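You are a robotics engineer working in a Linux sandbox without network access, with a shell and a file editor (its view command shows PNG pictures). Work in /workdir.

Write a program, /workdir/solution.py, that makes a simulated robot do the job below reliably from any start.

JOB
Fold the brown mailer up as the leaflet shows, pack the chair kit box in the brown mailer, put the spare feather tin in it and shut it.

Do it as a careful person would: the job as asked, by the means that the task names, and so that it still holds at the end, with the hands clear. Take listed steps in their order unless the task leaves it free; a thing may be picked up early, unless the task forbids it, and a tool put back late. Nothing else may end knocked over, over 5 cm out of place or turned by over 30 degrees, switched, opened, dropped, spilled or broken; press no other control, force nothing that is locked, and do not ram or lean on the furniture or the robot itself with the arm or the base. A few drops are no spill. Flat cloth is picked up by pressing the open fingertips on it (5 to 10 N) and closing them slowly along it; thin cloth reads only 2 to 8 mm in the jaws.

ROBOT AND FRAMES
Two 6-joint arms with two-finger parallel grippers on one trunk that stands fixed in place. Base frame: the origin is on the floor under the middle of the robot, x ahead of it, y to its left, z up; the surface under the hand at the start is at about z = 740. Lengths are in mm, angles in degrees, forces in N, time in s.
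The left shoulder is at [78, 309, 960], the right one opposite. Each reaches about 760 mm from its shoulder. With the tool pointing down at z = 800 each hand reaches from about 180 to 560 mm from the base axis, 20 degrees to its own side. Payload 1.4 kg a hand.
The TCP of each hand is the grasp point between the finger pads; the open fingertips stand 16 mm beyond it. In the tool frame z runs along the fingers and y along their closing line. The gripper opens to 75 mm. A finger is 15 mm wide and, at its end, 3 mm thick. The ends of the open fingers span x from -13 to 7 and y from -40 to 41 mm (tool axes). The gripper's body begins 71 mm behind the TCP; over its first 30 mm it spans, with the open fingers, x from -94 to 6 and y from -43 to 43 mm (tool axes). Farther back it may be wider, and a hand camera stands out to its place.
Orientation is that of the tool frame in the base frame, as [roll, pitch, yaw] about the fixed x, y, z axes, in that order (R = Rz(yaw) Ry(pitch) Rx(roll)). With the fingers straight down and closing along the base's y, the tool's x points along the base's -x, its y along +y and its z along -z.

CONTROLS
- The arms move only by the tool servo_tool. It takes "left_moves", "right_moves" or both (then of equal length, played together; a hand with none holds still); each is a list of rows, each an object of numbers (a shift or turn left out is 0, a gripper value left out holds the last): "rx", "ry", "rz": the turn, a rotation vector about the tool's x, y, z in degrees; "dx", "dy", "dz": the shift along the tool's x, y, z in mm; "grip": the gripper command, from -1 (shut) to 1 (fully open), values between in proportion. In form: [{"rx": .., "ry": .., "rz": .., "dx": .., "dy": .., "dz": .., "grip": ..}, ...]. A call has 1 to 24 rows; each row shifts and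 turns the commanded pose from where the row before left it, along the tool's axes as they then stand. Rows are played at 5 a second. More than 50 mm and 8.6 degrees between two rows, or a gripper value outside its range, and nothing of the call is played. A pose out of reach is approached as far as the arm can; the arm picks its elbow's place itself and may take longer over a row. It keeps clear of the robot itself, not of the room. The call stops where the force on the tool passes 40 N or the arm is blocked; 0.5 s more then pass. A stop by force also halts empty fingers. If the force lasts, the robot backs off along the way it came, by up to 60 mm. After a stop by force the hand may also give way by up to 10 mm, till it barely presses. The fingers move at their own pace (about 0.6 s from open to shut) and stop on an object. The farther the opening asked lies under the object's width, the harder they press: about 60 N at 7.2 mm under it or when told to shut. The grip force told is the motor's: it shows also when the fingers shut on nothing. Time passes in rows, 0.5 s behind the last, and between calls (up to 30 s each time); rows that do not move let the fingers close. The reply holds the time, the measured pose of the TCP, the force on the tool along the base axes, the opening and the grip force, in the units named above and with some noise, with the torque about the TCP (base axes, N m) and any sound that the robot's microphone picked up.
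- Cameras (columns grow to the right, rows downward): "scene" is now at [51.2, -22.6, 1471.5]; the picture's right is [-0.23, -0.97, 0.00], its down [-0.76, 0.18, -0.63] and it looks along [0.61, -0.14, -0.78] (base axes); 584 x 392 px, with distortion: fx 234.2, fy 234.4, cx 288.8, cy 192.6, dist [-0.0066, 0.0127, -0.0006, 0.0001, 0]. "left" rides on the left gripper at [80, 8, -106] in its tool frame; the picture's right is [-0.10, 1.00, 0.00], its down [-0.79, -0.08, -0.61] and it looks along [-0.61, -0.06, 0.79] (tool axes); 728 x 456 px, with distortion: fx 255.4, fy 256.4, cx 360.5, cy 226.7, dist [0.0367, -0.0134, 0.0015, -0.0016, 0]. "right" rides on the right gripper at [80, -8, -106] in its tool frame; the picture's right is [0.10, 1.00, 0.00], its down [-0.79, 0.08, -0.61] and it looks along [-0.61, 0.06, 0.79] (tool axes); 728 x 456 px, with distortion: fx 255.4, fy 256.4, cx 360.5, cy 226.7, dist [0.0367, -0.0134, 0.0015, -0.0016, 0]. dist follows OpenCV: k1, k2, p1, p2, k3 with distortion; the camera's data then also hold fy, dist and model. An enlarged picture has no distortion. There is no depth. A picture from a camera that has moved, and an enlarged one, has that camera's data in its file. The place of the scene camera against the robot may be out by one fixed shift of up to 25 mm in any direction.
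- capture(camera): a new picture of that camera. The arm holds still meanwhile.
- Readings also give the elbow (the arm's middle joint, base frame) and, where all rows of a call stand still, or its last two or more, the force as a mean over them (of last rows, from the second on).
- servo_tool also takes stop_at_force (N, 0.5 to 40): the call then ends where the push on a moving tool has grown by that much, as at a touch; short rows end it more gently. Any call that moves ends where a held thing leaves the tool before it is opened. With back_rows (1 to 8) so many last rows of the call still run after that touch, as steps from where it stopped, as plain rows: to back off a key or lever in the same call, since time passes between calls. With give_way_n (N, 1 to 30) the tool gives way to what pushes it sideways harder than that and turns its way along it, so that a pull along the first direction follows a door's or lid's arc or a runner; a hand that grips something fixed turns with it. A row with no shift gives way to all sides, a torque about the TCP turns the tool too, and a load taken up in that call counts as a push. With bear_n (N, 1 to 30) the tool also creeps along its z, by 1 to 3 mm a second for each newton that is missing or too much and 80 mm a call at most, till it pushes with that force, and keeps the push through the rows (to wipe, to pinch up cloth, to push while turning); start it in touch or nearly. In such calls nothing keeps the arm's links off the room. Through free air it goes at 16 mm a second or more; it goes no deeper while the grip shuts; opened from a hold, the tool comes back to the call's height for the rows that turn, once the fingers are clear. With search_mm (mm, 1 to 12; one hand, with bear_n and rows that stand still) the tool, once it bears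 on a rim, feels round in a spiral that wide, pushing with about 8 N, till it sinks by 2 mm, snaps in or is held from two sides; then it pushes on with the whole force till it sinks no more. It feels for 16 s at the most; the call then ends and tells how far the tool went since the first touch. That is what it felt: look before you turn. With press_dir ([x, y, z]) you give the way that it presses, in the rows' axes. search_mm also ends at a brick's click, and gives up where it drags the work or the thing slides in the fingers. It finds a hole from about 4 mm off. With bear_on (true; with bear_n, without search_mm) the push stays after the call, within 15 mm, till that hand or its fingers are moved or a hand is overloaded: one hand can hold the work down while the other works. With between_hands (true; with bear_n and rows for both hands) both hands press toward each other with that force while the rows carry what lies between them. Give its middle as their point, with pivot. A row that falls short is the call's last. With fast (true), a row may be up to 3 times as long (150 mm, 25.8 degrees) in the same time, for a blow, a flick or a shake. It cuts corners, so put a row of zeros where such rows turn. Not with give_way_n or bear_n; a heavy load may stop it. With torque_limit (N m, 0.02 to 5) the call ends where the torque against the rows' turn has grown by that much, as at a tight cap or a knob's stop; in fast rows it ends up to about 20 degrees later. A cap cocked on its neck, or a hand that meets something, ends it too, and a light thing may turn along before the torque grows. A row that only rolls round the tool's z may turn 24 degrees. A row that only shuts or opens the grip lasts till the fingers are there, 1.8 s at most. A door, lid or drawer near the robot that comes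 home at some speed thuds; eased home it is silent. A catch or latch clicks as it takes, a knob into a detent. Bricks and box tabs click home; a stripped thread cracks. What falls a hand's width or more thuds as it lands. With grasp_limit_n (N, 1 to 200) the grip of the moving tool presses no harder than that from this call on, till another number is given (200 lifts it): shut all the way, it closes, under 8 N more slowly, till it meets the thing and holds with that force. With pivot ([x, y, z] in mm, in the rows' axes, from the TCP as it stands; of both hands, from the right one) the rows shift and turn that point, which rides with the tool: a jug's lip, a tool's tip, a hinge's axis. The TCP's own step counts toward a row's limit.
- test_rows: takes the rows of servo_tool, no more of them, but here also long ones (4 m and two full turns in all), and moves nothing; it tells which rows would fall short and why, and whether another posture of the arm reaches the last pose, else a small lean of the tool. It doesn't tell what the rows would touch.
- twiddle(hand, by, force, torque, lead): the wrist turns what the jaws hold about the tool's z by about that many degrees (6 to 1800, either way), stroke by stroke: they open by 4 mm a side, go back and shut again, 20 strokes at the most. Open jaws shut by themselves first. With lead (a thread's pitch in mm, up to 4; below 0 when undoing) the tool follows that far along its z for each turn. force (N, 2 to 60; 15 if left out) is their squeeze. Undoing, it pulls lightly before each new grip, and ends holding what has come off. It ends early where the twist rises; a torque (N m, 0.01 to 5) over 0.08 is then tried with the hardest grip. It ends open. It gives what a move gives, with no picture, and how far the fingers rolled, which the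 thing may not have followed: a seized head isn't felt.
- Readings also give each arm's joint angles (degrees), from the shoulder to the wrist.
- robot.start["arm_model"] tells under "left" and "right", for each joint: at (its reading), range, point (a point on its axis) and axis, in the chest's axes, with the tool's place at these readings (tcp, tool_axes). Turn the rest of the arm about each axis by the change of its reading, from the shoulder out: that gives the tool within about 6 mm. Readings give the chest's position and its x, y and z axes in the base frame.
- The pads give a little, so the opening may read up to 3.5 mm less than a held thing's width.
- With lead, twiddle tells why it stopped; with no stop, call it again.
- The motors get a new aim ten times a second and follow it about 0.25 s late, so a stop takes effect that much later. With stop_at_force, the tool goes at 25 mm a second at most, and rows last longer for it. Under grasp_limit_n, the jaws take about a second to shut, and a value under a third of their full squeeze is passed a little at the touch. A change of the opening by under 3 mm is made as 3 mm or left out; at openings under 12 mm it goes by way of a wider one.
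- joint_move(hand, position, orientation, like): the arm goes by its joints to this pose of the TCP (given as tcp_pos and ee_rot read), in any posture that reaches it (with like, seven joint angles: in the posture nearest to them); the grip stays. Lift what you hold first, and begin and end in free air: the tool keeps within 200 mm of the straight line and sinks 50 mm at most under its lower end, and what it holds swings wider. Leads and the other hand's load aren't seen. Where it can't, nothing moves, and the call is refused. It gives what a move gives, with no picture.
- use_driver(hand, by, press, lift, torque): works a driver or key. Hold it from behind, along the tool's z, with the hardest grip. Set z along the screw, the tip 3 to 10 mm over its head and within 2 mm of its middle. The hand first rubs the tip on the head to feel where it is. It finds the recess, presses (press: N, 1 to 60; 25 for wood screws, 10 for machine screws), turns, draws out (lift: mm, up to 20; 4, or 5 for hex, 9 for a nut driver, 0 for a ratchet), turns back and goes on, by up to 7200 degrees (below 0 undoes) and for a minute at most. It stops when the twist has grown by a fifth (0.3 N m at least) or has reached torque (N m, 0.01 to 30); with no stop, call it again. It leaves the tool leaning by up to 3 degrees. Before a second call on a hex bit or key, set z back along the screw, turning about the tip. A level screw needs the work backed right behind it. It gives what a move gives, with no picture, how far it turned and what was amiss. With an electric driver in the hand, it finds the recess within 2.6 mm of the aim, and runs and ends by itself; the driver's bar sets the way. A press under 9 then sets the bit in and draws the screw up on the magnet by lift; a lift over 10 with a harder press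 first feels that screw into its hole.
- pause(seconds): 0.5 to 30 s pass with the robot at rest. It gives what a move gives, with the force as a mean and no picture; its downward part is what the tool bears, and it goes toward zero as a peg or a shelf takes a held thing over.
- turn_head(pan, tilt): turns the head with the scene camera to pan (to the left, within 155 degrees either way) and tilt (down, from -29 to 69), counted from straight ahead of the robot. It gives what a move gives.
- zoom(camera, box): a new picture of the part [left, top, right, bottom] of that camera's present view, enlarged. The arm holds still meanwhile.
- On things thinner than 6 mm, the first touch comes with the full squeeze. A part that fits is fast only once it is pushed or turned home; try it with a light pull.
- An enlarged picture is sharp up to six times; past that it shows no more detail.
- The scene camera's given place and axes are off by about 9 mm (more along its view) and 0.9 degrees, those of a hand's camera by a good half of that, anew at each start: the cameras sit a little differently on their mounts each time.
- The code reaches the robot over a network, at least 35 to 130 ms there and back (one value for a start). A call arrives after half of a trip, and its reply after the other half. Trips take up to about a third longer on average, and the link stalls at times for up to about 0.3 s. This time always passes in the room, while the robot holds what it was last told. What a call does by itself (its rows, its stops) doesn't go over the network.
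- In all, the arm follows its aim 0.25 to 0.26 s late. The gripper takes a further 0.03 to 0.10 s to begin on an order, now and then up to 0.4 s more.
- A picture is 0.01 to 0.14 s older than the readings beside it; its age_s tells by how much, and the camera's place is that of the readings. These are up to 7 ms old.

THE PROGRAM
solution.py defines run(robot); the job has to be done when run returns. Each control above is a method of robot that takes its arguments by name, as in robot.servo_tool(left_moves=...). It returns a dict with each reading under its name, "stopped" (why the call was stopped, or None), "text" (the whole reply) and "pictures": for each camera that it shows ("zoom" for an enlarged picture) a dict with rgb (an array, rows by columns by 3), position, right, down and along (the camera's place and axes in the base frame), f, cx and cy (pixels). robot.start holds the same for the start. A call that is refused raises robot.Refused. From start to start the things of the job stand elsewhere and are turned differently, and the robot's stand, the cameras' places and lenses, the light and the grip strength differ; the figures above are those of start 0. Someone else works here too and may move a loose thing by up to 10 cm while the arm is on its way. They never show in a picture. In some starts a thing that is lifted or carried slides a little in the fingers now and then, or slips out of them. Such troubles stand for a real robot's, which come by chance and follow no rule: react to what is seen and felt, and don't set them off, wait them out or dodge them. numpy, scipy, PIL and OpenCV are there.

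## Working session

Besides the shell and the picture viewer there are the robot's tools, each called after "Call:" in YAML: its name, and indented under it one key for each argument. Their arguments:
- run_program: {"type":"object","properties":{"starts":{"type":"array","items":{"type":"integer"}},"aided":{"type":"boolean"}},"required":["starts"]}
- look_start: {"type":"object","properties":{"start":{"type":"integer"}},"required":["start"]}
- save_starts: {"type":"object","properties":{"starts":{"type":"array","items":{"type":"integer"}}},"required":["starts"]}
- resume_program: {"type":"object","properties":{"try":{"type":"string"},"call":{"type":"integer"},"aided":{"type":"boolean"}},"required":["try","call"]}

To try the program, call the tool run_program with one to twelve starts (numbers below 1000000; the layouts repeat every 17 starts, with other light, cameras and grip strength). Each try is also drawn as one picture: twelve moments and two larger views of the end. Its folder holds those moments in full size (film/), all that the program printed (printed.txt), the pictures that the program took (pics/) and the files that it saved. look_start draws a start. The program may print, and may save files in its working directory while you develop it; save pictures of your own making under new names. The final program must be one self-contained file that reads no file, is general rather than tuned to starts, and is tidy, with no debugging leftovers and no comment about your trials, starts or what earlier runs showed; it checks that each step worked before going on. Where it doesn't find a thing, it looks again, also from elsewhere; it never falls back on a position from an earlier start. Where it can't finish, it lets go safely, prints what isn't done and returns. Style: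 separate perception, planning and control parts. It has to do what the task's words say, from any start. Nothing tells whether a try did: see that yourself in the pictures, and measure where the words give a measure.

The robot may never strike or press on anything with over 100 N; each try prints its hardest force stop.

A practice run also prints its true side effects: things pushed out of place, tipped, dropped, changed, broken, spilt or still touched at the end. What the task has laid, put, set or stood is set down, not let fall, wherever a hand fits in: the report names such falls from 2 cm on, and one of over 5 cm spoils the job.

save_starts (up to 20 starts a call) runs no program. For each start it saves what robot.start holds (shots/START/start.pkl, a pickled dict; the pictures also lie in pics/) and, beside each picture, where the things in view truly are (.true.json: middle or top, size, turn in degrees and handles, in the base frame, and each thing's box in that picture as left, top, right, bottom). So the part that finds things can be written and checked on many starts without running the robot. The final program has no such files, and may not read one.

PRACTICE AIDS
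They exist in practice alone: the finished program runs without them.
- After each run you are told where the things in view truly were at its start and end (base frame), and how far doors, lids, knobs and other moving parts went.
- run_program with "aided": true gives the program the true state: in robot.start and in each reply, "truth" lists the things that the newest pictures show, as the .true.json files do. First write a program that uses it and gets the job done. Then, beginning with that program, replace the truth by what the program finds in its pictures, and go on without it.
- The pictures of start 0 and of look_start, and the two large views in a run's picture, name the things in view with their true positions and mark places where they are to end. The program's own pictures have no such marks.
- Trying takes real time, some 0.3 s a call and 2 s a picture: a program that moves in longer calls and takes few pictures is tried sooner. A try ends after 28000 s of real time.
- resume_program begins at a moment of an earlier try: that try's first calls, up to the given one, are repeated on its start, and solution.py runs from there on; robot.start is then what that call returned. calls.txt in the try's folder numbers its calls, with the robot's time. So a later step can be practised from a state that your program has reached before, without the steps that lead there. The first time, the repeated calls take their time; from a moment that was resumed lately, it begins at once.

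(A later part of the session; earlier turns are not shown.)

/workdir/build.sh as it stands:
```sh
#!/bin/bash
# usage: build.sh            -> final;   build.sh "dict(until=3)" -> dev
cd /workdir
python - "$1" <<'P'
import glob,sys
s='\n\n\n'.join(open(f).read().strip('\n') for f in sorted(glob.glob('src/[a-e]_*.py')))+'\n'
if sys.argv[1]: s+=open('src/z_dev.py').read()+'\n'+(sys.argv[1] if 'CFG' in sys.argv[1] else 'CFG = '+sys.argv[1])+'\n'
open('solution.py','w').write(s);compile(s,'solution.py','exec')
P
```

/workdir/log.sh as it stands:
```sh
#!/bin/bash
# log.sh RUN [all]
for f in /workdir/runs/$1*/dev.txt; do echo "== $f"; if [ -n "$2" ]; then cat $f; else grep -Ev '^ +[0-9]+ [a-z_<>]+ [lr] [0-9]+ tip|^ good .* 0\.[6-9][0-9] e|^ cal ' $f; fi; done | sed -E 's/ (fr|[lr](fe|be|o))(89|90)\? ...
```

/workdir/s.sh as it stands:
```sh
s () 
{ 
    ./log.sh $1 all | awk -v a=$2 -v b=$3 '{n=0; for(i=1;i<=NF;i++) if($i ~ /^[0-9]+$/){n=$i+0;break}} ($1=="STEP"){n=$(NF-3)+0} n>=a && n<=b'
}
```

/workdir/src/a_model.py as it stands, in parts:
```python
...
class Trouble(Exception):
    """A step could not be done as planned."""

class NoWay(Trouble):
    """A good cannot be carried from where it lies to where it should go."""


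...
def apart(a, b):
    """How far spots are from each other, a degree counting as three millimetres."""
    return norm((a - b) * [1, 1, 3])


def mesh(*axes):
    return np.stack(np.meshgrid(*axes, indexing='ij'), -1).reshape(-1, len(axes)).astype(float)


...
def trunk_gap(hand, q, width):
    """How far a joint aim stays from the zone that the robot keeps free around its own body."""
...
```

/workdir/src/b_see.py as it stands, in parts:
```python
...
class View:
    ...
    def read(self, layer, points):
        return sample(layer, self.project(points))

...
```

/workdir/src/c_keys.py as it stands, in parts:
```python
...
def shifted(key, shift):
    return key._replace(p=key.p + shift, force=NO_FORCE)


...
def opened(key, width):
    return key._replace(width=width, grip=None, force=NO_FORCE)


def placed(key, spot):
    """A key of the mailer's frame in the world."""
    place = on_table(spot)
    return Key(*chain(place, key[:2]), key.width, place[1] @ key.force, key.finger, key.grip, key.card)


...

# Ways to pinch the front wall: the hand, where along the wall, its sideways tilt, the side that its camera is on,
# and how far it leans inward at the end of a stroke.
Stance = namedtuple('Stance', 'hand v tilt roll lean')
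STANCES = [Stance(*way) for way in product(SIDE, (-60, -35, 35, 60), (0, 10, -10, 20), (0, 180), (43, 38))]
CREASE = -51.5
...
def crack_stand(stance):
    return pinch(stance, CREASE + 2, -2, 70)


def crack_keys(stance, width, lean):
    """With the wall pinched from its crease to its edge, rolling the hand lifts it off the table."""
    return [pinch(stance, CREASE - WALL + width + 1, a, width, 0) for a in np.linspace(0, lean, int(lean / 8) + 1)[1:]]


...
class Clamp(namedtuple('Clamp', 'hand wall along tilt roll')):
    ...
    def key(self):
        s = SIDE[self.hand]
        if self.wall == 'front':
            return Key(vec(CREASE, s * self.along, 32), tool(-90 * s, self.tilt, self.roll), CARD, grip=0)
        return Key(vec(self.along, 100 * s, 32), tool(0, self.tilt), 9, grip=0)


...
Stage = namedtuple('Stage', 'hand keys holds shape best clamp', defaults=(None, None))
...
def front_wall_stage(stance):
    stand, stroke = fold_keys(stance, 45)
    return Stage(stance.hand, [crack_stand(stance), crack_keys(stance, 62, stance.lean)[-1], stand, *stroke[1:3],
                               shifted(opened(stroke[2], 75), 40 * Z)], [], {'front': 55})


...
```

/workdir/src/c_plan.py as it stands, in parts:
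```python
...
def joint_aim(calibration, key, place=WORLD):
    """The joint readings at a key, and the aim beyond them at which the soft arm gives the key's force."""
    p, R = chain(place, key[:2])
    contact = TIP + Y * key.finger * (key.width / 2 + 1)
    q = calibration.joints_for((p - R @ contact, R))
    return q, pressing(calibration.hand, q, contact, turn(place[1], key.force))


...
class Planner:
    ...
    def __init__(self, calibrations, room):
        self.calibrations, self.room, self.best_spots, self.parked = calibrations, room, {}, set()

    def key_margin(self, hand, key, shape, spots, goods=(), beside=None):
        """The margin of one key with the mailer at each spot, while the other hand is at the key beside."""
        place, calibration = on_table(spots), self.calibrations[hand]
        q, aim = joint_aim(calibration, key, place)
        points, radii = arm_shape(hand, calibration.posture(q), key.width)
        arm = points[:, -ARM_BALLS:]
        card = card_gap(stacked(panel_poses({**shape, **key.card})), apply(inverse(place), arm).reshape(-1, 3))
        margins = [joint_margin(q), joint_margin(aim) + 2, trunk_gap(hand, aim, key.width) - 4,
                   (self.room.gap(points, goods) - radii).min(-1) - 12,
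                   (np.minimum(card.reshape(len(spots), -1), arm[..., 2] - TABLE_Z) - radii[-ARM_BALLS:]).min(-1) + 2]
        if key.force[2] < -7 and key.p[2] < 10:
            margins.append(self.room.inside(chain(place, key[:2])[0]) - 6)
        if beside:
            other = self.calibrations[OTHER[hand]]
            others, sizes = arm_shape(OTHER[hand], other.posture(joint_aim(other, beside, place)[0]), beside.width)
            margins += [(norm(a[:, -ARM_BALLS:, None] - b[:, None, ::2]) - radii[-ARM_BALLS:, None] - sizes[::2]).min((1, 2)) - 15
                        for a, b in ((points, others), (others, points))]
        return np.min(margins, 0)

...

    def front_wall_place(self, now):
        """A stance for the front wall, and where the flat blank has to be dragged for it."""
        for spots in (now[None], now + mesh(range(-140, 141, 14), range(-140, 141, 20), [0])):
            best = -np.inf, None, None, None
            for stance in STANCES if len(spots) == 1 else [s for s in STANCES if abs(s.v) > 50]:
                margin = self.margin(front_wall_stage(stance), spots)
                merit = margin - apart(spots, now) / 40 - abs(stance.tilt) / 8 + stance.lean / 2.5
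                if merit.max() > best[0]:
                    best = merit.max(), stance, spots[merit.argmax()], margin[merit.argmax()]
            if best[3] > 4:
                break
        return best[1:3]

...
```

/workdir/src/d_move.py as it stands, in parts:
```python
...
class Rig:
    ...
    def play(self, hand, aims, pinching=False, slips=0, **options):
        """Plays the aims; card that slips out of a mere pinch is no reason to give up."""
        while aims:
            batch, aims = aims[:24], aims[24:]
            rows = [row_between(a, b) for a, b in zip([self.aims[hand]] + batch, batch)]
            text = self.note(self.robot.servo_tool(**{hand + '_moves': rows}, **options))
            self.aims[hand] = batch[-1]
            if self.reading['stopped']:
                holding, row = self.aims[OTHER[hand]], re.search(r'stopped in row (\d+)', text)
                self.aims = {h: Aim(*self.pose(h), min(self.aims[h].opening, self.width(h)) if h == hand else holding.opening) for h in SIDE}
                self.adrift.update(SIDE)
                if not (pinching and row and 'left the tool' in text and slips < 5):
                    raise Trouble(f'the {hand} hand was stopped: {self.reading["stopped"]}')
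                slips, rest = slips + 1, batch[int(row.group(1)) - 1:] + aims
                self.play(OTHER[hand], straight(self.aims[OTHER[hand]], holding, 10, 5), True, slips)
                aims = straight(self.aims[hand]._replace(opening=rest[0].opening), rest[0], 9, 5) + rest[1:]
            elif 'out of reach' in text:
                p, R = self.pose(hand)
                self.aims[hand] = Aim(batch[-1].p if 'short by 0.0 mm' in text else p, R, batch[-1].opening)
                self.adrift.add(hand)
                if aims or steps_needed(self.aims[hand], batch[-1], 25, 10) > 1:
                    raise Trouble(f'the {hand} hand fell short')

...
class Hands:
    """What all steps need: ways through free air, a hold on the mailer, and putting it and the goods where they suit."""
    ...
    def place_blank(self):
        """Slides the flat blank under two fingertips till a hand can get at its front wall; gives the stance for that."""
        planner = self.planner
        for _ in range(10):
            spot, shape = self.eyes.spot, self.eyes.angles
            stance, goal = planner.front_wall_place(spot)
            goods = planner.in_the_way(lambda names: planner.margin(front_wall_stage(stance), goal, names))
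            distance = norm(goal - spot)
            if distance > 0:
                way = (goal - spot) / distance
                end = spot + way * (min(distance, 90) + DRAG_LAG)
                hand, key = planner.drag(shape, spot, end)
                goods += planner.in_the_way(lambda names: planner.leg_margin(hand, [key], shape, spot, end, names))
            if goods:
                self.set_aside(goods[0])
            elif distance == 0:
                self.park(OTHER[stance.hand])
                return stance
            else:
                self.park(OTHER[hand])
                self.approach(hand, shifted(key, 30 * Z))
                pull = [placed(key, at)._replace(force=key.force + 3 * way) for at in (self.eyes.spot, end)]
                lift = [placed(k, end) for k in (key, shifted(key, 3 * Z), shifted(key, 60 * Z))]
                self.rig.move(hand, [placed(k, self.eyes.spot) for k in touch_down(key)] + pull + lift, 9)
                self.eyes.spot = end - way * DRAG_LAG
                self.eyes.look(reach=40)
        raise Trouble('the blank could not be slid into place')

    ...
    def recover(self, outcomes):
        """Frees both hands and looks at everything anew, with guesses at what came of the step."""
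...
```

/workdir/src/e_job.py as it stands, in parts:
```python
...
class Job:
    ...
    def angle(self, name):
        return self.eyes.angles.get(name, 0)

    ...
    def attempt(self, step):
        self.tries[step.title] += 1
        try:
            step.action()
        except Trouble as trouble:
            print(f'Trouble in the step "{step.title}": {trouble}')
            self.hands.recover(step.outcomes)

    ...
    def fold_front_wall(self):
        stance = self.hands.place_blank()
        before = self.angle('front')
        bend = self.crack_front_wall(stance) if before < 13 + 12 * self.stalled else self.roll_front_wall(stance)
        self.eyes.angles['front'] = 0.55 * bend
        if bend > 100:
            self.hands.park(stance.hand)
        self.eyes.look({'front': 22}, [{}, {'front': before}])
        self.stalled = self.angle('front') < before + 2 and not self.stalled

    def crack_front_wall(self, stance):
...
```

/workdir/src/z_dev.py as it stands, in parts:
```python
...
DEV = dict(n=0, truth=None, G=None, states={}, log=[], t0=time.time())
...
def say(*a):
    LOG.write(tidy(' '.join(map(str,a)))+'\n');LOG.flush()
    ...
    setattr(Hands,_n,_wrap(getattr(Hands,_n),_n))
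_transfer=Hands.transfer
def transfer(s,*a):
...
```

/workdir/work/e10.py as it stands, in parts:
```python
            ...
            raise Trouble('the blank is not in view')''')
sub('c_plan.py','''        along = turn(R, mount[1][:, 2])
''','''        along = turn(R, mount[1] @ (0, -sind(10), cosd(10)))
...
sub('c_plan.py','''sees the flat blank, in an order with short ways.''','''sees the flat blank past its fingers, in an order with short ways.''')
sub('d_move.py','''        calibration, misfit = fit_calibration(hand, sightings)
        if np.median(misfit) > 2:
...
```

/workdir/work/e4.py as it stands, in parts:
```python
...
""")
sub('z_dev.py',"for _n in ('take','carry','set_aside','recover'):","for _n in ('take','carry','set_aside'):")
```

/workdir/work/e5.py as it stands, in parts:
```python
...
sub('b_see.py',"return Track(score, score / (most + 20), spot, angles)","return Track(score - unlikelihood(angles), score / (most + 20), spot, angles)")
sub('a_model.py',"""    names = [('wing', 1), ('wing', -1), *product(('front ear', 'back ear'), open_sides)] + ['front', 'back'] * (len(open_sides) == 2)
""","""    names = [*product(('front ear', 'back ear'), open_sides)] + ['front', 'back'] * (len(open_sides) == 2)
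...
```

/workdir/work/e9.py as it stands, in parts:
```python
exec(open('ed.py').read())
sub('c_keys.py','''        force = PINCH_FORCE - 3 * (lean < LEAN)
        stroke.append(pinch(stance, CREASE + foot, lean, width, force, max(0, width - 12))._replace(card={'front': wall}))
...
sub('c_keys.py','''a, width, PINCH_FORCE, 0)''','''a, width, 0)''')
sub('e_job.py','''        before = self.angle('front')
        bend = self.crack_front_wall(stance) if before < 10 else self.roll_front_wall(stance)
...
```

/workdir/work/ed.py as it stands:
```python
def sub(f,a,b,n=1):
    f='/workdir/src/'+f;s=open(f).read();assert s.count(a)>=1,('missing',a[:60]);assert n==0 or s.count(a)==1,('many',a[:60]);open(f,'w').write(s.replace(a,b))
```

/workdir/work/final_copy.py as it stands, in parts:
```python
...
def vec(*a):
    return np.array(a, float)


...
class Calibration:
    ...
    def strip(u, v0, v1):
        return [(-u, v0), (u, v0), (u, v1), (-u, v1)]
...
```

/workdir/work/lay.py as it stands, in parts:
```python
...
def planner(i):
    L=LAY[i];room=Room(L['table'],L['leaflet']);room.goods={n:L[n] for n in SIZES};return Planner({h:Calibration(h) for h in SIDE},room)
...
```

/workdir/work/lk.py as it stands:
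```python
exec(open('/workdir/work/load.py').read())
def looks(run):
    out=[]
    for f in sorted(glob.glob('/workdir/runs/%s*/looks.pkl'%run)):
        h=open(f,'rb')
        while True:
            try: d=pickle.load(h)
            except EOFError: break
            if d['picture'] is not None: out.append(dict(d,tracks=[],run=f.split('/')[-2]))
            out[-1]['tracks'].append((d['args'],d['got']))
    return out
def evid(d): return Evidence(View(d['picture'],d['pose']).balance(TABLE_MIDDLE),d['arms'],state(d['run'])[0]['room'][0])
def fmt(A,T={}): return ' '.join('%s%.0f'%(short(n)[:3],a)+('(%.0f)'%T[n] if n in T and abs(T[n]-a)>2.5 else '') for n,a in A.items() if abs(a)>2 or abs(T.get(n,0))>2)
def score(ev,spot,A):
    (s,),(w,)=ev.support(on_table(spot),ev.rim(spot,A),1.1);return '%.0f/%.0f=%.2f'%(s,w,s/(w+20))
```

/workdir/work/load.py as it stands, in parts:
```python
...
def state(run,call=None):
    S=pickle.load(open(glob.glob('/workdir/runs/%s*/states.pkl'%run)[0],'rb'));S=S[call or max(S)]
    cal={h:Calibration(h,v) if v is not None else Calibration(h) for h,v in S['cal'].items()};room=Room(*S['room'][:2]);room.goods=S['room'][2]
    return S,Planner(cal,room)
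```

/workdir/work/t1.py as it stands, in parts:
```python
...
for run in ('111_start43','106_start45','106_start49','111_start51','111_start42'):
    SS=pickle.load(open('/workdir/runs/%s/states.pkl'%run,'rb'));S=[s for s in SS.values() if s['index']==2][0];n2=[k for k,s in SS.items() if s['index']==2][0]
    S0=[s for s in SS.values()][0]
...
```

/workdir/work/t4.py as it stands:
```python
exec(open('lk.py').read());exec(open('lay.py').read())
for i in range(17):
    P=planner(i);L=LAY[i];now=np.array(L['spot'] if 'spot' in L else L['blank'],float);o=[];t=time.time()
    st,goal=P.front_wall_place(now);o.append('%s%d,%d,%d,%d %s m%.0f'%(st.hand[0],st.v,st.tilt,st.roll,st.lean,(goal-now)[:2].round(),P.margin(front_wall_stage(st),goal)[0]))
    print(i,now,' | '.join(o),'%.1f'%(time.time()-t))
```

```bash
cd /workdir/work; cat > t.py <<'E'
exec(open('lk.py').read())
import os
for f in sorted(glob.glob('/workdir/runs/121_*/dev.txt')):
    run=f.split('/')[-2];L=open(f).read().split('\n');S,P=state(run,max(k for k,v in pickle.load(open(f.replace('dev.txt','states.pkl'),'rb')).items() if v['index']==2))
    spot=None;i=0
    while i<len(L):
        l=L[i]
        if l.strip().startswith('look'):
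            m=re.search(r'\[([-\d ]+)\]',l);spot=vec(*map(float,m.group(1).split()))
        if 'crack_front_wall' in l and 'TROUBLE' not in l:
            blk=[]
            while i<len(L) and not L[i].strip().startswith('look'): blk.append(L[i]);i+=1
            st,goal=P.front_wall_place(spot)
            ws=[b.split()[-1] for b in blk if 'crack_front' in b and 'TROUBLE' not in b]
            lead=re.search(r'lead (\[.*?\] [\d.]+)',blk[0])
            q,aim=joint_aim(P.calibrations[st.hand],placed(crack_stand(st),spot))
            print(run[-2:],spot,tuple(st),'q',q.round(),lead and lead.group(1),'w',ws[2:4],ws[8:10],L[i].split()[-1],'T'*any('TROUBLE' in b for b in blk))
            continue
        i+=1
E
timeout 500 python t.py | sed 's/  */ /g; s/\. / /g'
```

```text
85 [ 408 -193 -11.] ('right', -35, 20, 180, 38) q [ -4 25 144 9 69 95.] [-41 -20 -28] 11.3 w ['62.3', '58.9'] ['62.7', '59.3'] fr24 
86 [ 454 -191 -65.] ('right', -60, 0, 0, 43) q [ 28 43 100 40 91 5.] [-4 -20 -36] 3.7 w ['62.4', '62.0'] ['62.2', '61.2'] fr25 
87 [ 339 -171 -7.] ('right', 35, 0, 0, 38) q [ 48 27 128 23 90 -36.] [-24 -21 -20] 6.1 w ['62.2', '61.8'] [] fr9 T
87 [ 341 -172 -7.] ('right', 35, 0, 0, 38) q [ 48 27 128 23 90 -36.] [-23 -22 -20] 6.2 w ['62.2', '61.8'] ['61.8', '59.9'] fr25 
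88 [ 331 -132 4.] ('left', 35, 20, 0, 38) q [ 64 43 99 20 84 -21.] [-30 61 -55] 13.3 w ['61.6', '43.3'] ['63.2', '19.1'] fr4(0) 
88 [ 343 -153 5.] ('right', -35, 20, 180, 43) q [ 0 21 151 8 70 86.] [-35 -12 -20] 9.1 w ['58.9', '43.3'] ['61.2', '22.2'] fr5 
88 [ 344 -149 5.] ('right', -35, 20, 180, 43) q [ 1 21 151 8 70 87.] [-36 -15 -20] 9.3 w ['61.6', '61.2'] ['62.0', '31.2'] fr10 
88 [ 337 -150 5.] ('right', -60, 20, 180, 43) q [ -6 21 151 11 71 80.] [-31 -11 -18] 8.6 w ['62.4', '60.5'] ['62.0', '60.1'] fr27 
89 [ 350 -188 -21.] ('right', 35, 10, 0, 43) q [ 42 22 134 12 85 -28.] [-18 -26 -21] 6.3 w ['59.6', '59.6'] ['61.4', '61.4'] fr25 
90 [320 -86 -15.] ('right', 60, 10, 0, 43) q [ 59 33 114 19 89 -17.] [-20 -48 -33] 10.1 w ['61.9', '61.7'] ['63.0', '60.5'] fr25 
91 [ 397 -286 -23.] ('right', -35, 20, 180, 38) q [-21 23 149 9 68 92.] [-34 -18 -24] 9.9 w [] [] fr3(0) T
91 [ 404 -286 -24.] ('right', -35, 20, 180, 38) q [-20 23 148 9 68 95.] [-36 -19 -26] 9.6 w ['59.9', '43.7'] ['61.4', '59.6'] fr20 
92 [ 409 -100 0.] ('right', -60, 20, 180, 38) q [ 9 25 142 6 69 98.] [-47 -24 -30] 12.3 w ['59.5', '40.9'] ['62.6', '16.8'] fr5(0) 
92 [ 401 -101 -1.] ('right', -60, 10, 180, 38) q [ 16 21 142 10 79 106.] [-49 -27 -26] 11.6 w ['62.3', '61.9'] ['63.0', '60.2'] fr21 
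93 [ 409 -212 32.] ('left', 60, 20, 0, 38) q [65 71 41 45 92 8.] [11 73 -88] 15.1 w ['61.6', '40.5'] ['0.0', '0.0'] fr7(0) 
93 [ 412 -208 32.] ('left', 60, 20, 0, 38) q [64 70 43 44 91 8.] [8 74 -87] 15.3 w ['62.1', '60.0'] ['57.7', '57.7'] fr25 
94 [ 403 -149 -8.] ('right', -60, 20, 180, 38) q [ 1 24 146 7 72 101.] [-40 -21 -27] 10.8 w ['61.9', '42.5'] ['0.0', '0.0'] fr4(0) 
94 [ 404 -147 -9.] ('right', -60, 20, 180, 38) q [ 2 24 146 6 72 103.] [-41 -22 -27] 11.1 w ['62.3', '46.4'] ['62.3', '18.4'] fr4(0) 
94 [ 397 -147 -10.] ('right', -60, 20, 180, 38) q [ 2 22 149 5 72 104.] [-40 -24 -26] 10.9 w ['59.4', '33.1'] ['58.7', '11.2'] fr2 
94 [ 397 -144 -12.] ('right', -60, 20, 180, 43) q [ 4 22 150 2 73 109.] [-41 -26 -26] 11.0 w ['61.6', '45.7'] ['62.3', '13.7'] fr2 
94 [ 390 -144 -13.] ('right', -60, 20, 0, 38) q [ 24 16 145 7 76 -50.] [-34 -25 -20] 7.7 w ['61.6', '60.5'] ['61.9', '60.8'] fr21(18) 
95 [ 383 -291 14.] ('right', -60, -10, 0, 38) q [ -0 19 146 9 98 -104.] [-48 22 -24] 10.7 w ['61.5', '61.3'] ['62.4', '39.5'] fr11(8) 
95 [ 377 -291 13.] ('right', -60, -10, 0, 38) q [ 0 19 147 8 98 -103.] [-47 22 -23] 10.5 w ['62.4', '61.7'] ['61.9', '60.6'] fr22 
96 [ 276 -357 2.] ('right', -60, 20, 180, 43) q [-59 30 132 35 79 25.] [0 0 0] 0.0 w [] [] -0.2] T
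96 [ 276 -357 2.] ('right', -60, 20, 180, 43) q [-59 30 132 35 79 25.] [-0 -0 -0] 0.0 w [] [] -0.2] T
96 [ 276 -357 2.] ('right', -60, 20, 180, 43) q [-59 30 132 35 79 25.] [-0 0 0] 0.0 w [] [] fr2 T
96 [ 276 -357 2.] ('right', -60, 20, 180, 43) q [-59 30 132 35 79 25.] [0 0 0] 0.0 w [] [] fr3(0) TTraceback (most recent call last):
  File "/workdir/work/t.py", line 17, in <module>
    print(run[-2:],spot,tuple(st),'q',q.round(),lead and lead.group(1),'w',ws[2:4],ws[8:10],L[i].split()[-1],'T'*any('TROUBLE' in b for b in blk))
                                                                                            ~^^^
IndexError: list index out of range
```

```bash
cd /workdir; . s.sh; s 121_start87 66 112 | grep -v "good\|park" | cut -c1-170;  s 121_start91 88 96 | grep -v "good\|park" | cut -c1-170
```

```text
 66 place_blank r 28 tip [78 -41 60] lead [2 -2 3] 0.7 F [-0 0 -2] w 75.1
 look 67 0.71:229 [339 -171 -7] e[0.5 0.2 -0.4] 
 68 approach r 12 tip [-86 35 40] lead [0 -0 1] 0.4 F [3 4 -1] w 69.9
 look 69 0.62:124 [339 -171 -7] e[0.3 0.2 -0.4] 
 70 crack_front_wall r 10 tip [-86 36 0] lead [-24 -21 -20] 6.1 F [-0 2 17] w 69.9
 71 crack_front_wall r 6 tip [-87 36 0] lead [-23 -21 -20] 6.0 F [-1 2 18] w 62.2
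 72 crack_front_wall r 2 tip [-87 36 0] lead [-23 -21 -20] 6.0 F [-1 1 18] w 62.2
 73 crack_front_wall r 7 tip [-81 36 14] lead [9 -2 -30] 2.4 F [0 4 16] w 61.8
 75 crack_front_wall r 2 tip [-84 36 15] lead [12 -1 -31] 3.1 F [-2 1 18] w 69.2
 76 crack_front_wall r 4 tip [-86 34 8] lead [0 1 2] 0.6 F [3 2 -1] w 69.9
 77 crack_front_wall r 7 tip [-85 36 0] lead [-24 -21 -20] 6.1 F [-0 2 18] w 69.9
 >> 78 stopped in row 6 (right hand): the force on the tool passed its limit at 40 N (the readings are from after the stop); the commanded pose is now the measured one
 78 crack_front_wall r 6 tip [-84 36 4] lead [-0 0 0] 0.0 F [-0 -0 1] w 61.8
TROUBLE 78 the right hand was stopped: stopped in row 6 (right hand): the force on the tool passed its limit at 40 N (the readings are from after the stop); the commanded
 79 back_off r 10 tip [-88 34 72] lead [2 1 5] 0.6 F [0 -0 -2] w 74.7
 look 80 0.67:134/0.64:128/0.66:129/0.52:91 [341 -172 -7] e[0.5 -0.7 -0.4] fr9
 anchor 81 right [-0.5 -0.8 -1.7] None
 look 83 0.76:287/0.76:287/0.76:285/0.57:213 [341 -172 -7] e[0.5 -0.7 -0.4] fr9
STEP 2 fold the front wall up call 84 t=134.9 real 162 
 85 approach r 17 tip [-86 38 43] lead [0 -3 -1] 0.4 F [2 1 0] w 69.6
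 look 86 0.65:133 [341 -172 -7] e[0.5 -0.7 -0.4] fr9
 87 crack_front_wall r 10 tip [-87 37 0] lead [-23 -22 -20] 6.2 F [0 3 18] w 69.6
 88 crack_front_wall r 6 tip [-86 36 0] lead [-24 -21 -20] 6.1 F [-2 1 19] w 62.2
 89 crack_front_wall r 2 tip [-86 36 0] lead [-24 -21 -20] 6.1 F [-0 1 19] w 62.2
 90 crack_front_wall r 7 tip [-80 37 13] lead [9 -2 -30] 2.4 F [-3 0 17] w 61.8
 92 crack_front_wall r 2 tip [-83 37 15] lead [11 -2 -31] 3.1 F [-3 2 18] w 68.8
 93 crack_front_wall r 4 tip [-87 34 8] lead [1 1 2] 0.6 F [3 2 -2] w 69.6
 94 crack_front_wall r 7 tip [-87 37 1] lead [-23 -22 -21] 6.3 F [1 1 19] w 69.6
 95 crack_front_wall r 6 tip [-86 36 0] lead [-24 -21 -21] 6.3 F [-0 1 18] w 61.8
 96 crack_front_wall r 2 tip [-86 36 0] lead [-24 -21 -21] 6.3 F [1 2 20] w 61.8
 97 crack_front_wall r 15 tip [-75 36 21] lead [21 4 -46] 7.1 F [-2 -0 16] w 59.9
 99 crack_front_wall r 2 tip [-78 36 23] lead [25 5 -48] 8.1 F [-1 3 17] w 69.2
 100 crack_front_wall r 5 tip [-85 35 10] lead [-0 -0 0] 0.4 F [3 3 -2] w 69.9
 101 crack_front_wall r 2 tip [-87 35 71] lead [1 0 0] 0.3 F [0 0 -1] w 69.9
 look 102 0.60:120/0.60:119 [341 -172 -7] e[0.4 0.3 -0.4] fr25
STEP 2 fold the front wall up call 102 t=179.7 real 207 
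 103 approach r 1 tip [-79 37 77] lead [1 -2 -2] 0.5 F [-1 -0 0] w 75.1
 look 104 0.60:123 [341 -172 -7] e[0.4 0.3 -0.4] fr25
 >> 105 stopped in row 14 (right hand): the force on the tool passed its limit at 40 N (the readings are from after the stop); the commanded pose is now the measured one
 105 roll_front_wall r 23 tip [-76 36 6] lead [-0 0 0] 0.0 F [1 1 0] w 68.8
TROUBLE 105 the right hand was stopped: stopped in row 14 (right hand): the force on the tool passed its limit at 40 N (the readings are from after the stop); the command
 106 back_off r 10 tip [-76 36 77] lead [3 -0 4] 0.8 F [1 2 -2] w 74.7
 look 107 0.59:115/0.59:115/0.58:114/0.59:112 [346 -172 -8] e[0.6 -0.6 0.2] fr27
 anchor 108 right [-1.3 -0.6 -1.6] None
 look 110 0.73:281/0.73:281/0.73:280/0.73:278 [345 -172 -8] e[-0.2 -0.6 0.2] fr28
STEP 2 fold the front wall up call 111 t=197.6 real 235 
 112 approach r 17 tip [-78 36 75] lead [0 -1 -0] 0.2 F [-3 -2 0] w 74.7
 88 place_blank r 32 tip [-110 26 62] lead [1 0 1] 0.4 F [-1 1 0] w 75.1
 look 89 0.72:234 [398 -286 -23] e[1.8 -0.2 -0.3] fr3(0)
 90 approach r 12 tip [-86 -36 43] lead [0 1 1] 0.4 F [2 -1 -3] w 69.9
 look 91 0.71:211 [397 -286 -23] e[1 -0.2 -0.3] fr3(0)
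 92 crack_front_wall r 11 tip [-88 -36 3] lead [-34 -18 -24] 9.9 F [-0 -5 24] w 69.9
 >> 93 stopped in row 5 (right hand): the force on the tool passed its limit at 40 N (the readings are from after the stop); the commanded pose is now the measured one
 93 crack_front_wall r 6 tip [-85 -32 8] lead [-0 -0 0] 0.0 F [1 1 0] w 64.4
TROUBLE 93 the right hand was stopped: stopped in row 5 (right hand): the force on the tool passed its limit at 40 N (the readings are from after the stop); the commanded
 94 back_off r 10 tip [-88 -57 72] lead [3 -1 4] 1.6 F [-3 2 -0] w 75.1
 look 95 0.72:207/0.72:207/0.72:204/0.53:151 [404 -285 -24] e[0.8 0.4 -0.2] fr3(0)
 anchor 96 right [0.2 0.1 -1 ] None
```

```bash
cd /workdir/work; cat lay.py; cat ed.py; cat > t.py <<'E'
exec(open('ed.py').read())
sub('c_keys.py','''    return Stage(stance.hand, [crack_stand(stance), crack_keys(stance, 62, stance.lean)[-1], stand, *stroke[1:3],
                               shifted(opened(stroke[2], 75), 40 * Z)], [], {'front': 55})''',
'''    return Stage(stance.hand, [crack_stand(stance), crack_keys(stance, 62, stance.lean)[-1], stand, *stroke[1:3],
                               shifted(opened(stroke[2], 75), 40 * Z), shifted(crack_stand(stance), 50 * Z)], [], {'front': 55})''')
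sub('c_plan.py','''        """A stance for the front wall, and where the flat blank has to be dragged for it."""
        for spots in (now[None], now + mesh(range(-140, 141, 14), range(-140, 141, 20), [0])):
            best = -np.inf, None, None, None
            for stance in STANCES if len(spots) == 1 else [s for s in STANCES if abs(s.v) > 50]:
                margin = self.margin(front_wall_stage(stance), spots)
                merit = margin - apart(spots, now) / 40 - abs(stance.tilt) / 8 + stance.lean / 2.5
''','''        """A stance for the front wall, and where the flat blank has to be dragged for it.

        A tilted hand holds the card's edge less surely, and a way of pinching that has slipped is likely to slip again.
        """
        for spots in (now[None], now + mesh(range(-140, 141, 14), range(-140, 141, 20), [0])):
            best = -np.inf, None, None, None
            for stance in STANCES if len(spots) == 1 else [s for s in STANCES if abs(s.v) > 50]:
                doubt = 7 * (abs(stance.tilt) > 15) + 3.5 * self.slipped[stance.manner]
                margin = self.margin(front_wall_stage(stance), spots) - min(doubt, 14)
                merit = margin - apart(spots, now) / 40 - abs(stance.tilt) / 8 + stance.lean / 2.5
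''')
sub('c_plan.py','''        self.calibrations, self.room, self.best_spots, self.parked = calibrations, room, {}, set()
''','''        self.calibrations, self.room, self.best_spots, self.parked = calibrations, room, {}, set()
        self.slipped, self.body_room = Counter(), 4

    def shy_from_body(self):
        self.body_room, self.best_spots = min(self.body_room + 5, 19), {}
''')
sub('c_plan.py','trunk_gap(hand, aim, key.width) - 4,','trunk_gap(hand, aim, key.width) - self.body_room,')
sub('c_keys.py','''# Ways to pinch the front wall: the hand, where along the wall, its sideways tilt, the side that its camera is on,
# and how far it leans inward at the end of a stroke.
Stance = namedtuple('Stance', 'hand v tilt roll lean')
''','''class Stance(namedtuple('Stance', 'hand v tilt roll lean')):
    """A way to pinch the front wall: the hand, where along the wall, its sideways tilt, the side that its camera is on,
    and how far it leans inward at the end of a stroke."""

    @property
    def manner(self):
        return self.hand, self.tilt, self.roll


''')
sub('a_model.py','''class NoWay(Trouble):''','''class TooNear(Trouble):
    """The robot would not go where it was told, because of its own body."""


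class NoWay(Trouble):''')
sub('d_move.py','''raise Trouble(f'the {hand} hand fell short')''','''raise (TooNear if "robot's body" in text else Trouble)(f'the {hand} hand fell short')''')
sub('e_job.py','''            self.hands.recover(step.outcomes)''','''            if isinstance(trouble, TooNear):
                self.hands.planner.shy_from_body()
            self.hands.recover(step.outcomes)''')
sub('e_job.py','''        self.stalled = self.angle('front') < before + 2 and not self.stalled
''','''        self.hands.planner.slipped[stance.manner] += self.angle('front') < max(before + 2, 13)
        self.stalled = self.angle('front') < before + 2 and not self.stalled
''')
sub('z_dev.py','''_transfer=Hands.transfer''','''_place=Hands.place_blank
def place_blank(s):
    st=_place(s);say('   stance',DEV['n'],*st);return st
Hands.place_blank=place_blank
_transfer=Hands.transfer''')
E
python t.py; timeout 550 python t4.py
```

```text
LAY=pickle.load(open('/workdir/work/lay.pkl','rb'))
LAY[13]['leaflet']=vec(530,305,0);LAY[14]['leaflet']=vec(465,343,0);LAY[16]['leaflet']=vec(520,190,0)
CAL0={h:Calibration(h,Calibration.USUAL*0) for h in SIDE}
def planner(i):
    L=LAY[i];room=Room(L['table'],L['leaflet']);room.goods={n:L[n] for n in SIZES};return Planner({h:Calibration(h) for h in SIDE},room)
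def detail(P,hand,key,shape,spot):
    place,c=on_table(spot),P.calibrations[hand];q,aim=joint_aim(c,key,place);pts,r=arm_shape(hand,c.posture(q),key.width)
    m=np.minimum(q-JOINT_RANGE[:,0],JOINT_RANGE[:,1]-q);g=P.room.gap(pts)-r;zz=(pts[:,2]-r-740)[r>0]
    cg=card_gap(stacked(panel_poses({**shape,**key.card})),apply(inverse(place),pts[-ARM_BALLS:]))-r[-ARM_BALLS:]
    return 'j%d %.0f/%.0f trunk %.0f room %.0f low %.0f(%d) card %.0f(%d)'%(m.argmin()+1,m.min(),joint_margin(aim),trunk_gap(hand,aim,key.width),g.min(),zz.min(),zz.argmin(),cg.min(),cg.argmin())
def explain(P,st,spot,lim=8):
    spot=np.array(spot,float);print(' card %.0f'%P.card_margin(st.shape,spot[None])[0])
    for h,ks,b in((st.hand,st.keys,st.holds[-1] if st.holds else None),(OTHER[st.hand],st.holds,None)):
        for i,k in enumerate(ks):
            m=P.key_margin(h,k,st.shape,spot[None],(),b)[0]
            if m<lim: print(' ',h,i,k.p.round(),'%.0f'%m,detail(P,h,k,st.shape,spot))
def sub(f,a,b,n=1):
    f='/workdir/src/'+f;s=open(f).read();assert s.count(a)>=1,('missing',a[:60]);assert n==0 or s.count(a)==1,('many',a[:60]);open(f,'w').write(s.replace(a,b))
0 [ 408. -193.  -10.] r-35,10,180,38 [0. 0.] m9 1.6
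1 [ 457. -191.  -66.] r-60,0,0,43 [0. 0.] m10 1.3
2 [ 306. -139.   -9.] r-60,0,0,38 [ 56. -40.] m10 5.4
3 [ 274. -166.    5.] r-60,10,180,38 [ 70. -40.] m10 4.8
4 [ 349. -184.  -22.] r-35,0,0,43 [0. 0.] m10 0.9
5 [333. -86. -14.] r60,10,0,43 [0. 0.] m10 1.0
6 [ 439. -318.  -22.] r60,0,0,43 [-126.   40.] m10 5.8
7 [408. -96.   1.] r-60,10,180,38 [-42.   0.] m10 6.4
8 [ 416. -217.   32.] r-35,-10,0,38 [0. 0.] m5 2.0
9 [ 445. -173.   -7.] r-60,0,0,38 [-84. -20.] m10 5.9
10 [ 395. -289.   14.] r-60,-10,0,38 [0. 0.] m8 1.4
11 [ 262. -310.    3.] r-60,-10,180,43 [  56. -120.] m10 4.0
12 [ 329. -244.   -1.] r60,0,0,38 [14. 20.] m7 5.7
13 [ 357. -107.   48.] r-60,-10,180,43 [ -28. -100.] m10 5.7
14 [326. -97.  -5.] r-60,0,0,38 [ 28. -60.] m10 6.1
15 [ 264. -251.   23.] r-60,0,180,43 [  42. -100.] m10 4.3
16 [ 348. -336.   44.] r-35,0,180,43 [0. 0.] m10 1.2
```

```bash
cd /workdir/work; cat > t.py <<'E'
exec(open('ed.py').read())
sub('c_plan.py','def front_wall_place(self, now):','def front_wall_place(self, now, enough):')
sub('c_plan.py','            if best[3] > 4:','            if best[3] > enough:')
sub('d_move.py','''        for _ in range(10):
            spot, shape = self.eyes.spot, self.eyes.angles
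            stance, goal = planner.front_wall_place(spot)''','''        for tried in range(10):
            spot, shape = self.eyes.spot, self.eyes.angles
            stance, goal = planner.front_wall_place(spot, 5 - tried)''')
E
python t.py; sed -i 's/front_wall_place(now)/front_wall_place(now,5)/' t4.py; cd ..; ./build.sh; cp solution.py work/final_copy.py; cat work/sweep.sh; nproc; OFF="8 4" timeout 560 work/sweep.sh "0 1 2 3 4 5 6 7 8" "9 10 11 12 13 14 15 16" | cut -c1-220
```

```text
#!/bin/bash
cd /workdir/work; export OMP_NUM_THREADS=1 OPENBLAS_NUM_THREADS=1
timeout 560 python mock.py $1 > m_a.txt 2>&1 &
timeout 560 python mock.py $2 > m_b.txt 2>&1; wait; cat m_a.txt m_b.txt | sed -E 's/T C\[ 372 -135 2\]/W/g; s/ 10 11 T C\[355 -90 31\] 12 13 T C\[352 -68 17\] 14 T 15/ ../; s/ 0 1 2 2 2 2 3//; s/ 5 T C\[ 361 -131 -3\] 6 7/ 567/' | sed -E "s/array//g; s/\{.card.: .([3-9]).*/c\1/" | cut -c1-260
2
0 0 1 2 2 2 3 ASIDE-tin[([520., 188]), ([358., 260])] T C[ 350 -141 0] 4 T 5 6 T C[ 367 -136 2] 7 T 8 9 10 11 T C[359 -89 31] 12 13 T C[357 -74 15] 14 T 15 | todo 0 t=678 n=222 cpu 39 
1 0 1 2 2 2 3 T C[ 434 -224 -50] T C[ 342 -140 0] T 4 ASIDE-tin[([489., 240]), ([358., 260])] W 5 T C[ 366 -136 -3] 6 7 W T 8 T C[ 366 -136 5] 9 W 10 11 T C[359 -89 31] 12 13 T C[357 -74 15] 14 T 15 | todo 0 t=707 n=230 
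2 0 1 2 2 2 3 T 4 W 5 T C[ 366 -136 -3] 6 7 W T 8 ASIDE-tin[([352., 320]), ([242., 111])] ASIDE-tin[([352., 320]), ([278., 200])] T C[ 344 -136 16] 9 W 10 11 T C[359 -89 31] 12 13 T C[357 -74 15] 14 T 15 | todo 0 t=732 n
3 0 1 2 2 2 3 T C[ 342 -140 0] 4 W 5 T C[ 366 -136 -3] 6 T C[ 386 -124 -3] 7 W T 8 T C[ 338 -197 16] 9 W 10 11 T C[359 -89 31] 12 13 T C[357 -74 15] 14 T 15 | todo 0 t=680 n=222 cpu 41 
4 0 1 2 2 2 3 ASIDE-kit[([312., 320]), ([264., 205])] T C[ 342 -140 0] 4 W 5 T C[ 366 -136 -3] 6 7 W T 8 T C[ 349 -141 14] 9 W 10 11 T C[359 -89 31] 12 13 T C[357 -74 15] 14 T 15 | todo 0 t=684 n=226 cpu 37 
5 0 1 2 2 2 3 T C[ 342 -140 0] 4 W 5 T C[ 366 -136 -3] 6 T C[ 386 -124 -3] 7 W T 8 ASIDE-tin[([352., 320]), ([232., 113])] ASIDE-tin[([352., 320]), ([278., 200])] T C[ 353 -136 16] 9 W 10 11 T C[359 -89 31] 12 13 T C[357
6 0 1 2 ASIDE-tin[([452., 300]), ([483., -35])] ASIDE-tin[([452., 300]), ([478., 200])] 2 2 3 T C[ 333 -146 -3] T 4 W 5 T C[ 366 -136 -3] 6 7 W T 8 9 10 11 T C[359 -89 31] 12 13 T C[357 -74 15] 14 T 15 | todo 0 t=735 n=2
7 0 1 2 2 2 3 T C[ 342 -140 0] 4 W 5 T C[ 366 -136 -3] 6 T C[ 386 -124 -3] 7 W T 8 9 10 11 T C[359 -89 31] 12 13 T C[357 -74 15] 14 T 15 | todo 0 t=676 n=219 cpu 33 
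8 0 1 2 2 2 3 T C[ 342 -140 0] T 4 ASIDE-tin[([496., 306]), ([358., 260])] W 5 T C[ 366 -136 -3] 6 7 W T 8 9 10 11 T C[359 -89 31] 12 13 T C[357 -74 15] 14 T 15 | todo 0 t=718 n=230 cpu 41 
9 0 1 2 ASIDE-tin[([372., 320]), ([309., 25])] ASIDE-tin[([372., 320]), ([478., 200])] 2 2 3 T C[ 342 -140 0] 4 W 5 T C[ 366 -136 -3] 6 7 W T 8 T C[ 369 -136 5] 9 W 10 11 T C[359 -89 31] 12 13 T C[357 -74 15] 14 T 15 | t
10 0 1 2 2 2 3 ASIDE-tin[([496., 104]), ([358., 260])] T C[ 342 -140 0] T 4 W 5 T C[ 366 -136 -3] 6 7 ASIDE-kit[([472., 300]), ([358., 260])] W 8 9 10 11 T C[359 -89 31] 12 13 T C[357 -74 15] 14 T 15 | todo 0 t=724 n=237
11 0 1 2 2 2 3 ASIDE-tin[([363., 218]), ([278., 300])] T C[ 325 -202 -5] T 4 T C[ 367 -136 4] 5 T C[ 347 -136 -3] 6 T C[ 360 -186 -4] T C[ 372 -197 -5] 7 T C[ 344 -186 -0] T C[ 377 -136 14] T 8 T C[ 333 -346 11] 9 T C[ 3
12 0 1 2 ASIDE-tin[([241., 155]), ([318., 220])] 2 2 3 T C[ 331 -185 -9] 4 T C[ 367 -136 4] 5 T C[ 347 -136 -3] 6 T C[ 363 -170 -1] 7 T C[ 377 -136 12] T 8 T C[ 330 -329 11] 9 T C[ 372 -192 2] 10 W 11 T C[359 -89 31] 12 
13 0 1 2 2 2 3 T C[ 342 -140 0] T 4 W 5 T C[ 366 -136 -3] 6 T C[ 386 -124 -3] 7 W T 8 T C[ 366 -141 12] 9 ASIDE-kit[([352., 320]), ([329., 179])] ASIDE-tin[([352., 320]), ([278., 200])] W 10 11 T C[359 -89 31] 12 13 T C[
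14 0 1 2 2 2 3 T C[ 342 -140 0] 4 W 5 T C[ 366 -136 -3] 6 T C[ 386 -124 -3] 7 W T 8 T C[ 352 -185 12] 9 W 10 11 T C[359 -89 31] 12 13 T C[357 -74 15] 14 T 15 | todo 0 t=685 n=223 cpu 38 
15 0 1 2 2 2 3 T C[ 325 -146 -5] T 4 T C[ 361 -136 5] 5 T C[ 353 -141 -5] 6 T C[ 361 -148 0] 7 T C[ 391 -136 19] T 8 T C[ 350 -324 13] 9 ASIDE-kit[([332., 300]), ([209., 99])] T C[ 378 -153 4] 10 11 T C[359 -89 31] 12 13
16 0 1 2 2 2 3 ASIDE-tin[([352., 320]), ([383., 34])] ASIDE-tin[([352., 320]), ([278., 200])] T C[ 342 -163 -7] T 4 W 5 T C[ 366 -136 -3] 6 7 W T 8 T C[ 366 -136 14] 9 W 10 11 T C[359 -89 31] 12 13 T C[357 -74 15] 14 T 1
```

```bash
cd /workdir; grep -o "todo.*" work/m_a.txt work/m_b.txt | cut -c1-60; ./build.sh "dict(fails=12)"
```

```text
work/m_a.txt:todo 0 t=678 n=222 cpu 39 
work/m_a.txt:todo 0 t=707 n=230 cpu 43 
work/m_a.txt:todo 0 t=732 n=242 cpu 46 
work/m_a.txt:todo 0 t=680 n=222 cpu 41 
work/m_a.txt:todo 0 t=684 n=226 cpu 37 
work/m_a.txt:todo 0 t=729 n=243 cpu 45 
work/m_a.txt:todo 0 t=735 n=239 cpu 49 
work/m_a.txt:todo 0 t=676 n=219 cpu 33 
work/m_a.txt:todo 0 t=718 n=230 cpu 41 
work/m_b.txt:todo 0 t=708 n=232 cpu 56 
work/m_b.txt:todo 0 t=724 n=237 cpu 37 
work/m_b.txt:todo 0 t=747 n=250 cpu 53 
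work/m_b.txt:todo 0 t=722 n=239 cpu 62 
work/m_b.txt:todo 0 t=756 n=246 cpu 44 
work/m_b.txt:todo 0 t=685 n=223 cpu 38 
work/m_b.txt:todo 0 t=760 n=251 cpu 44 {'card': (4, array([ 
work/m_b.txt:todo 0 t=728 n=241 cpu 40 
```

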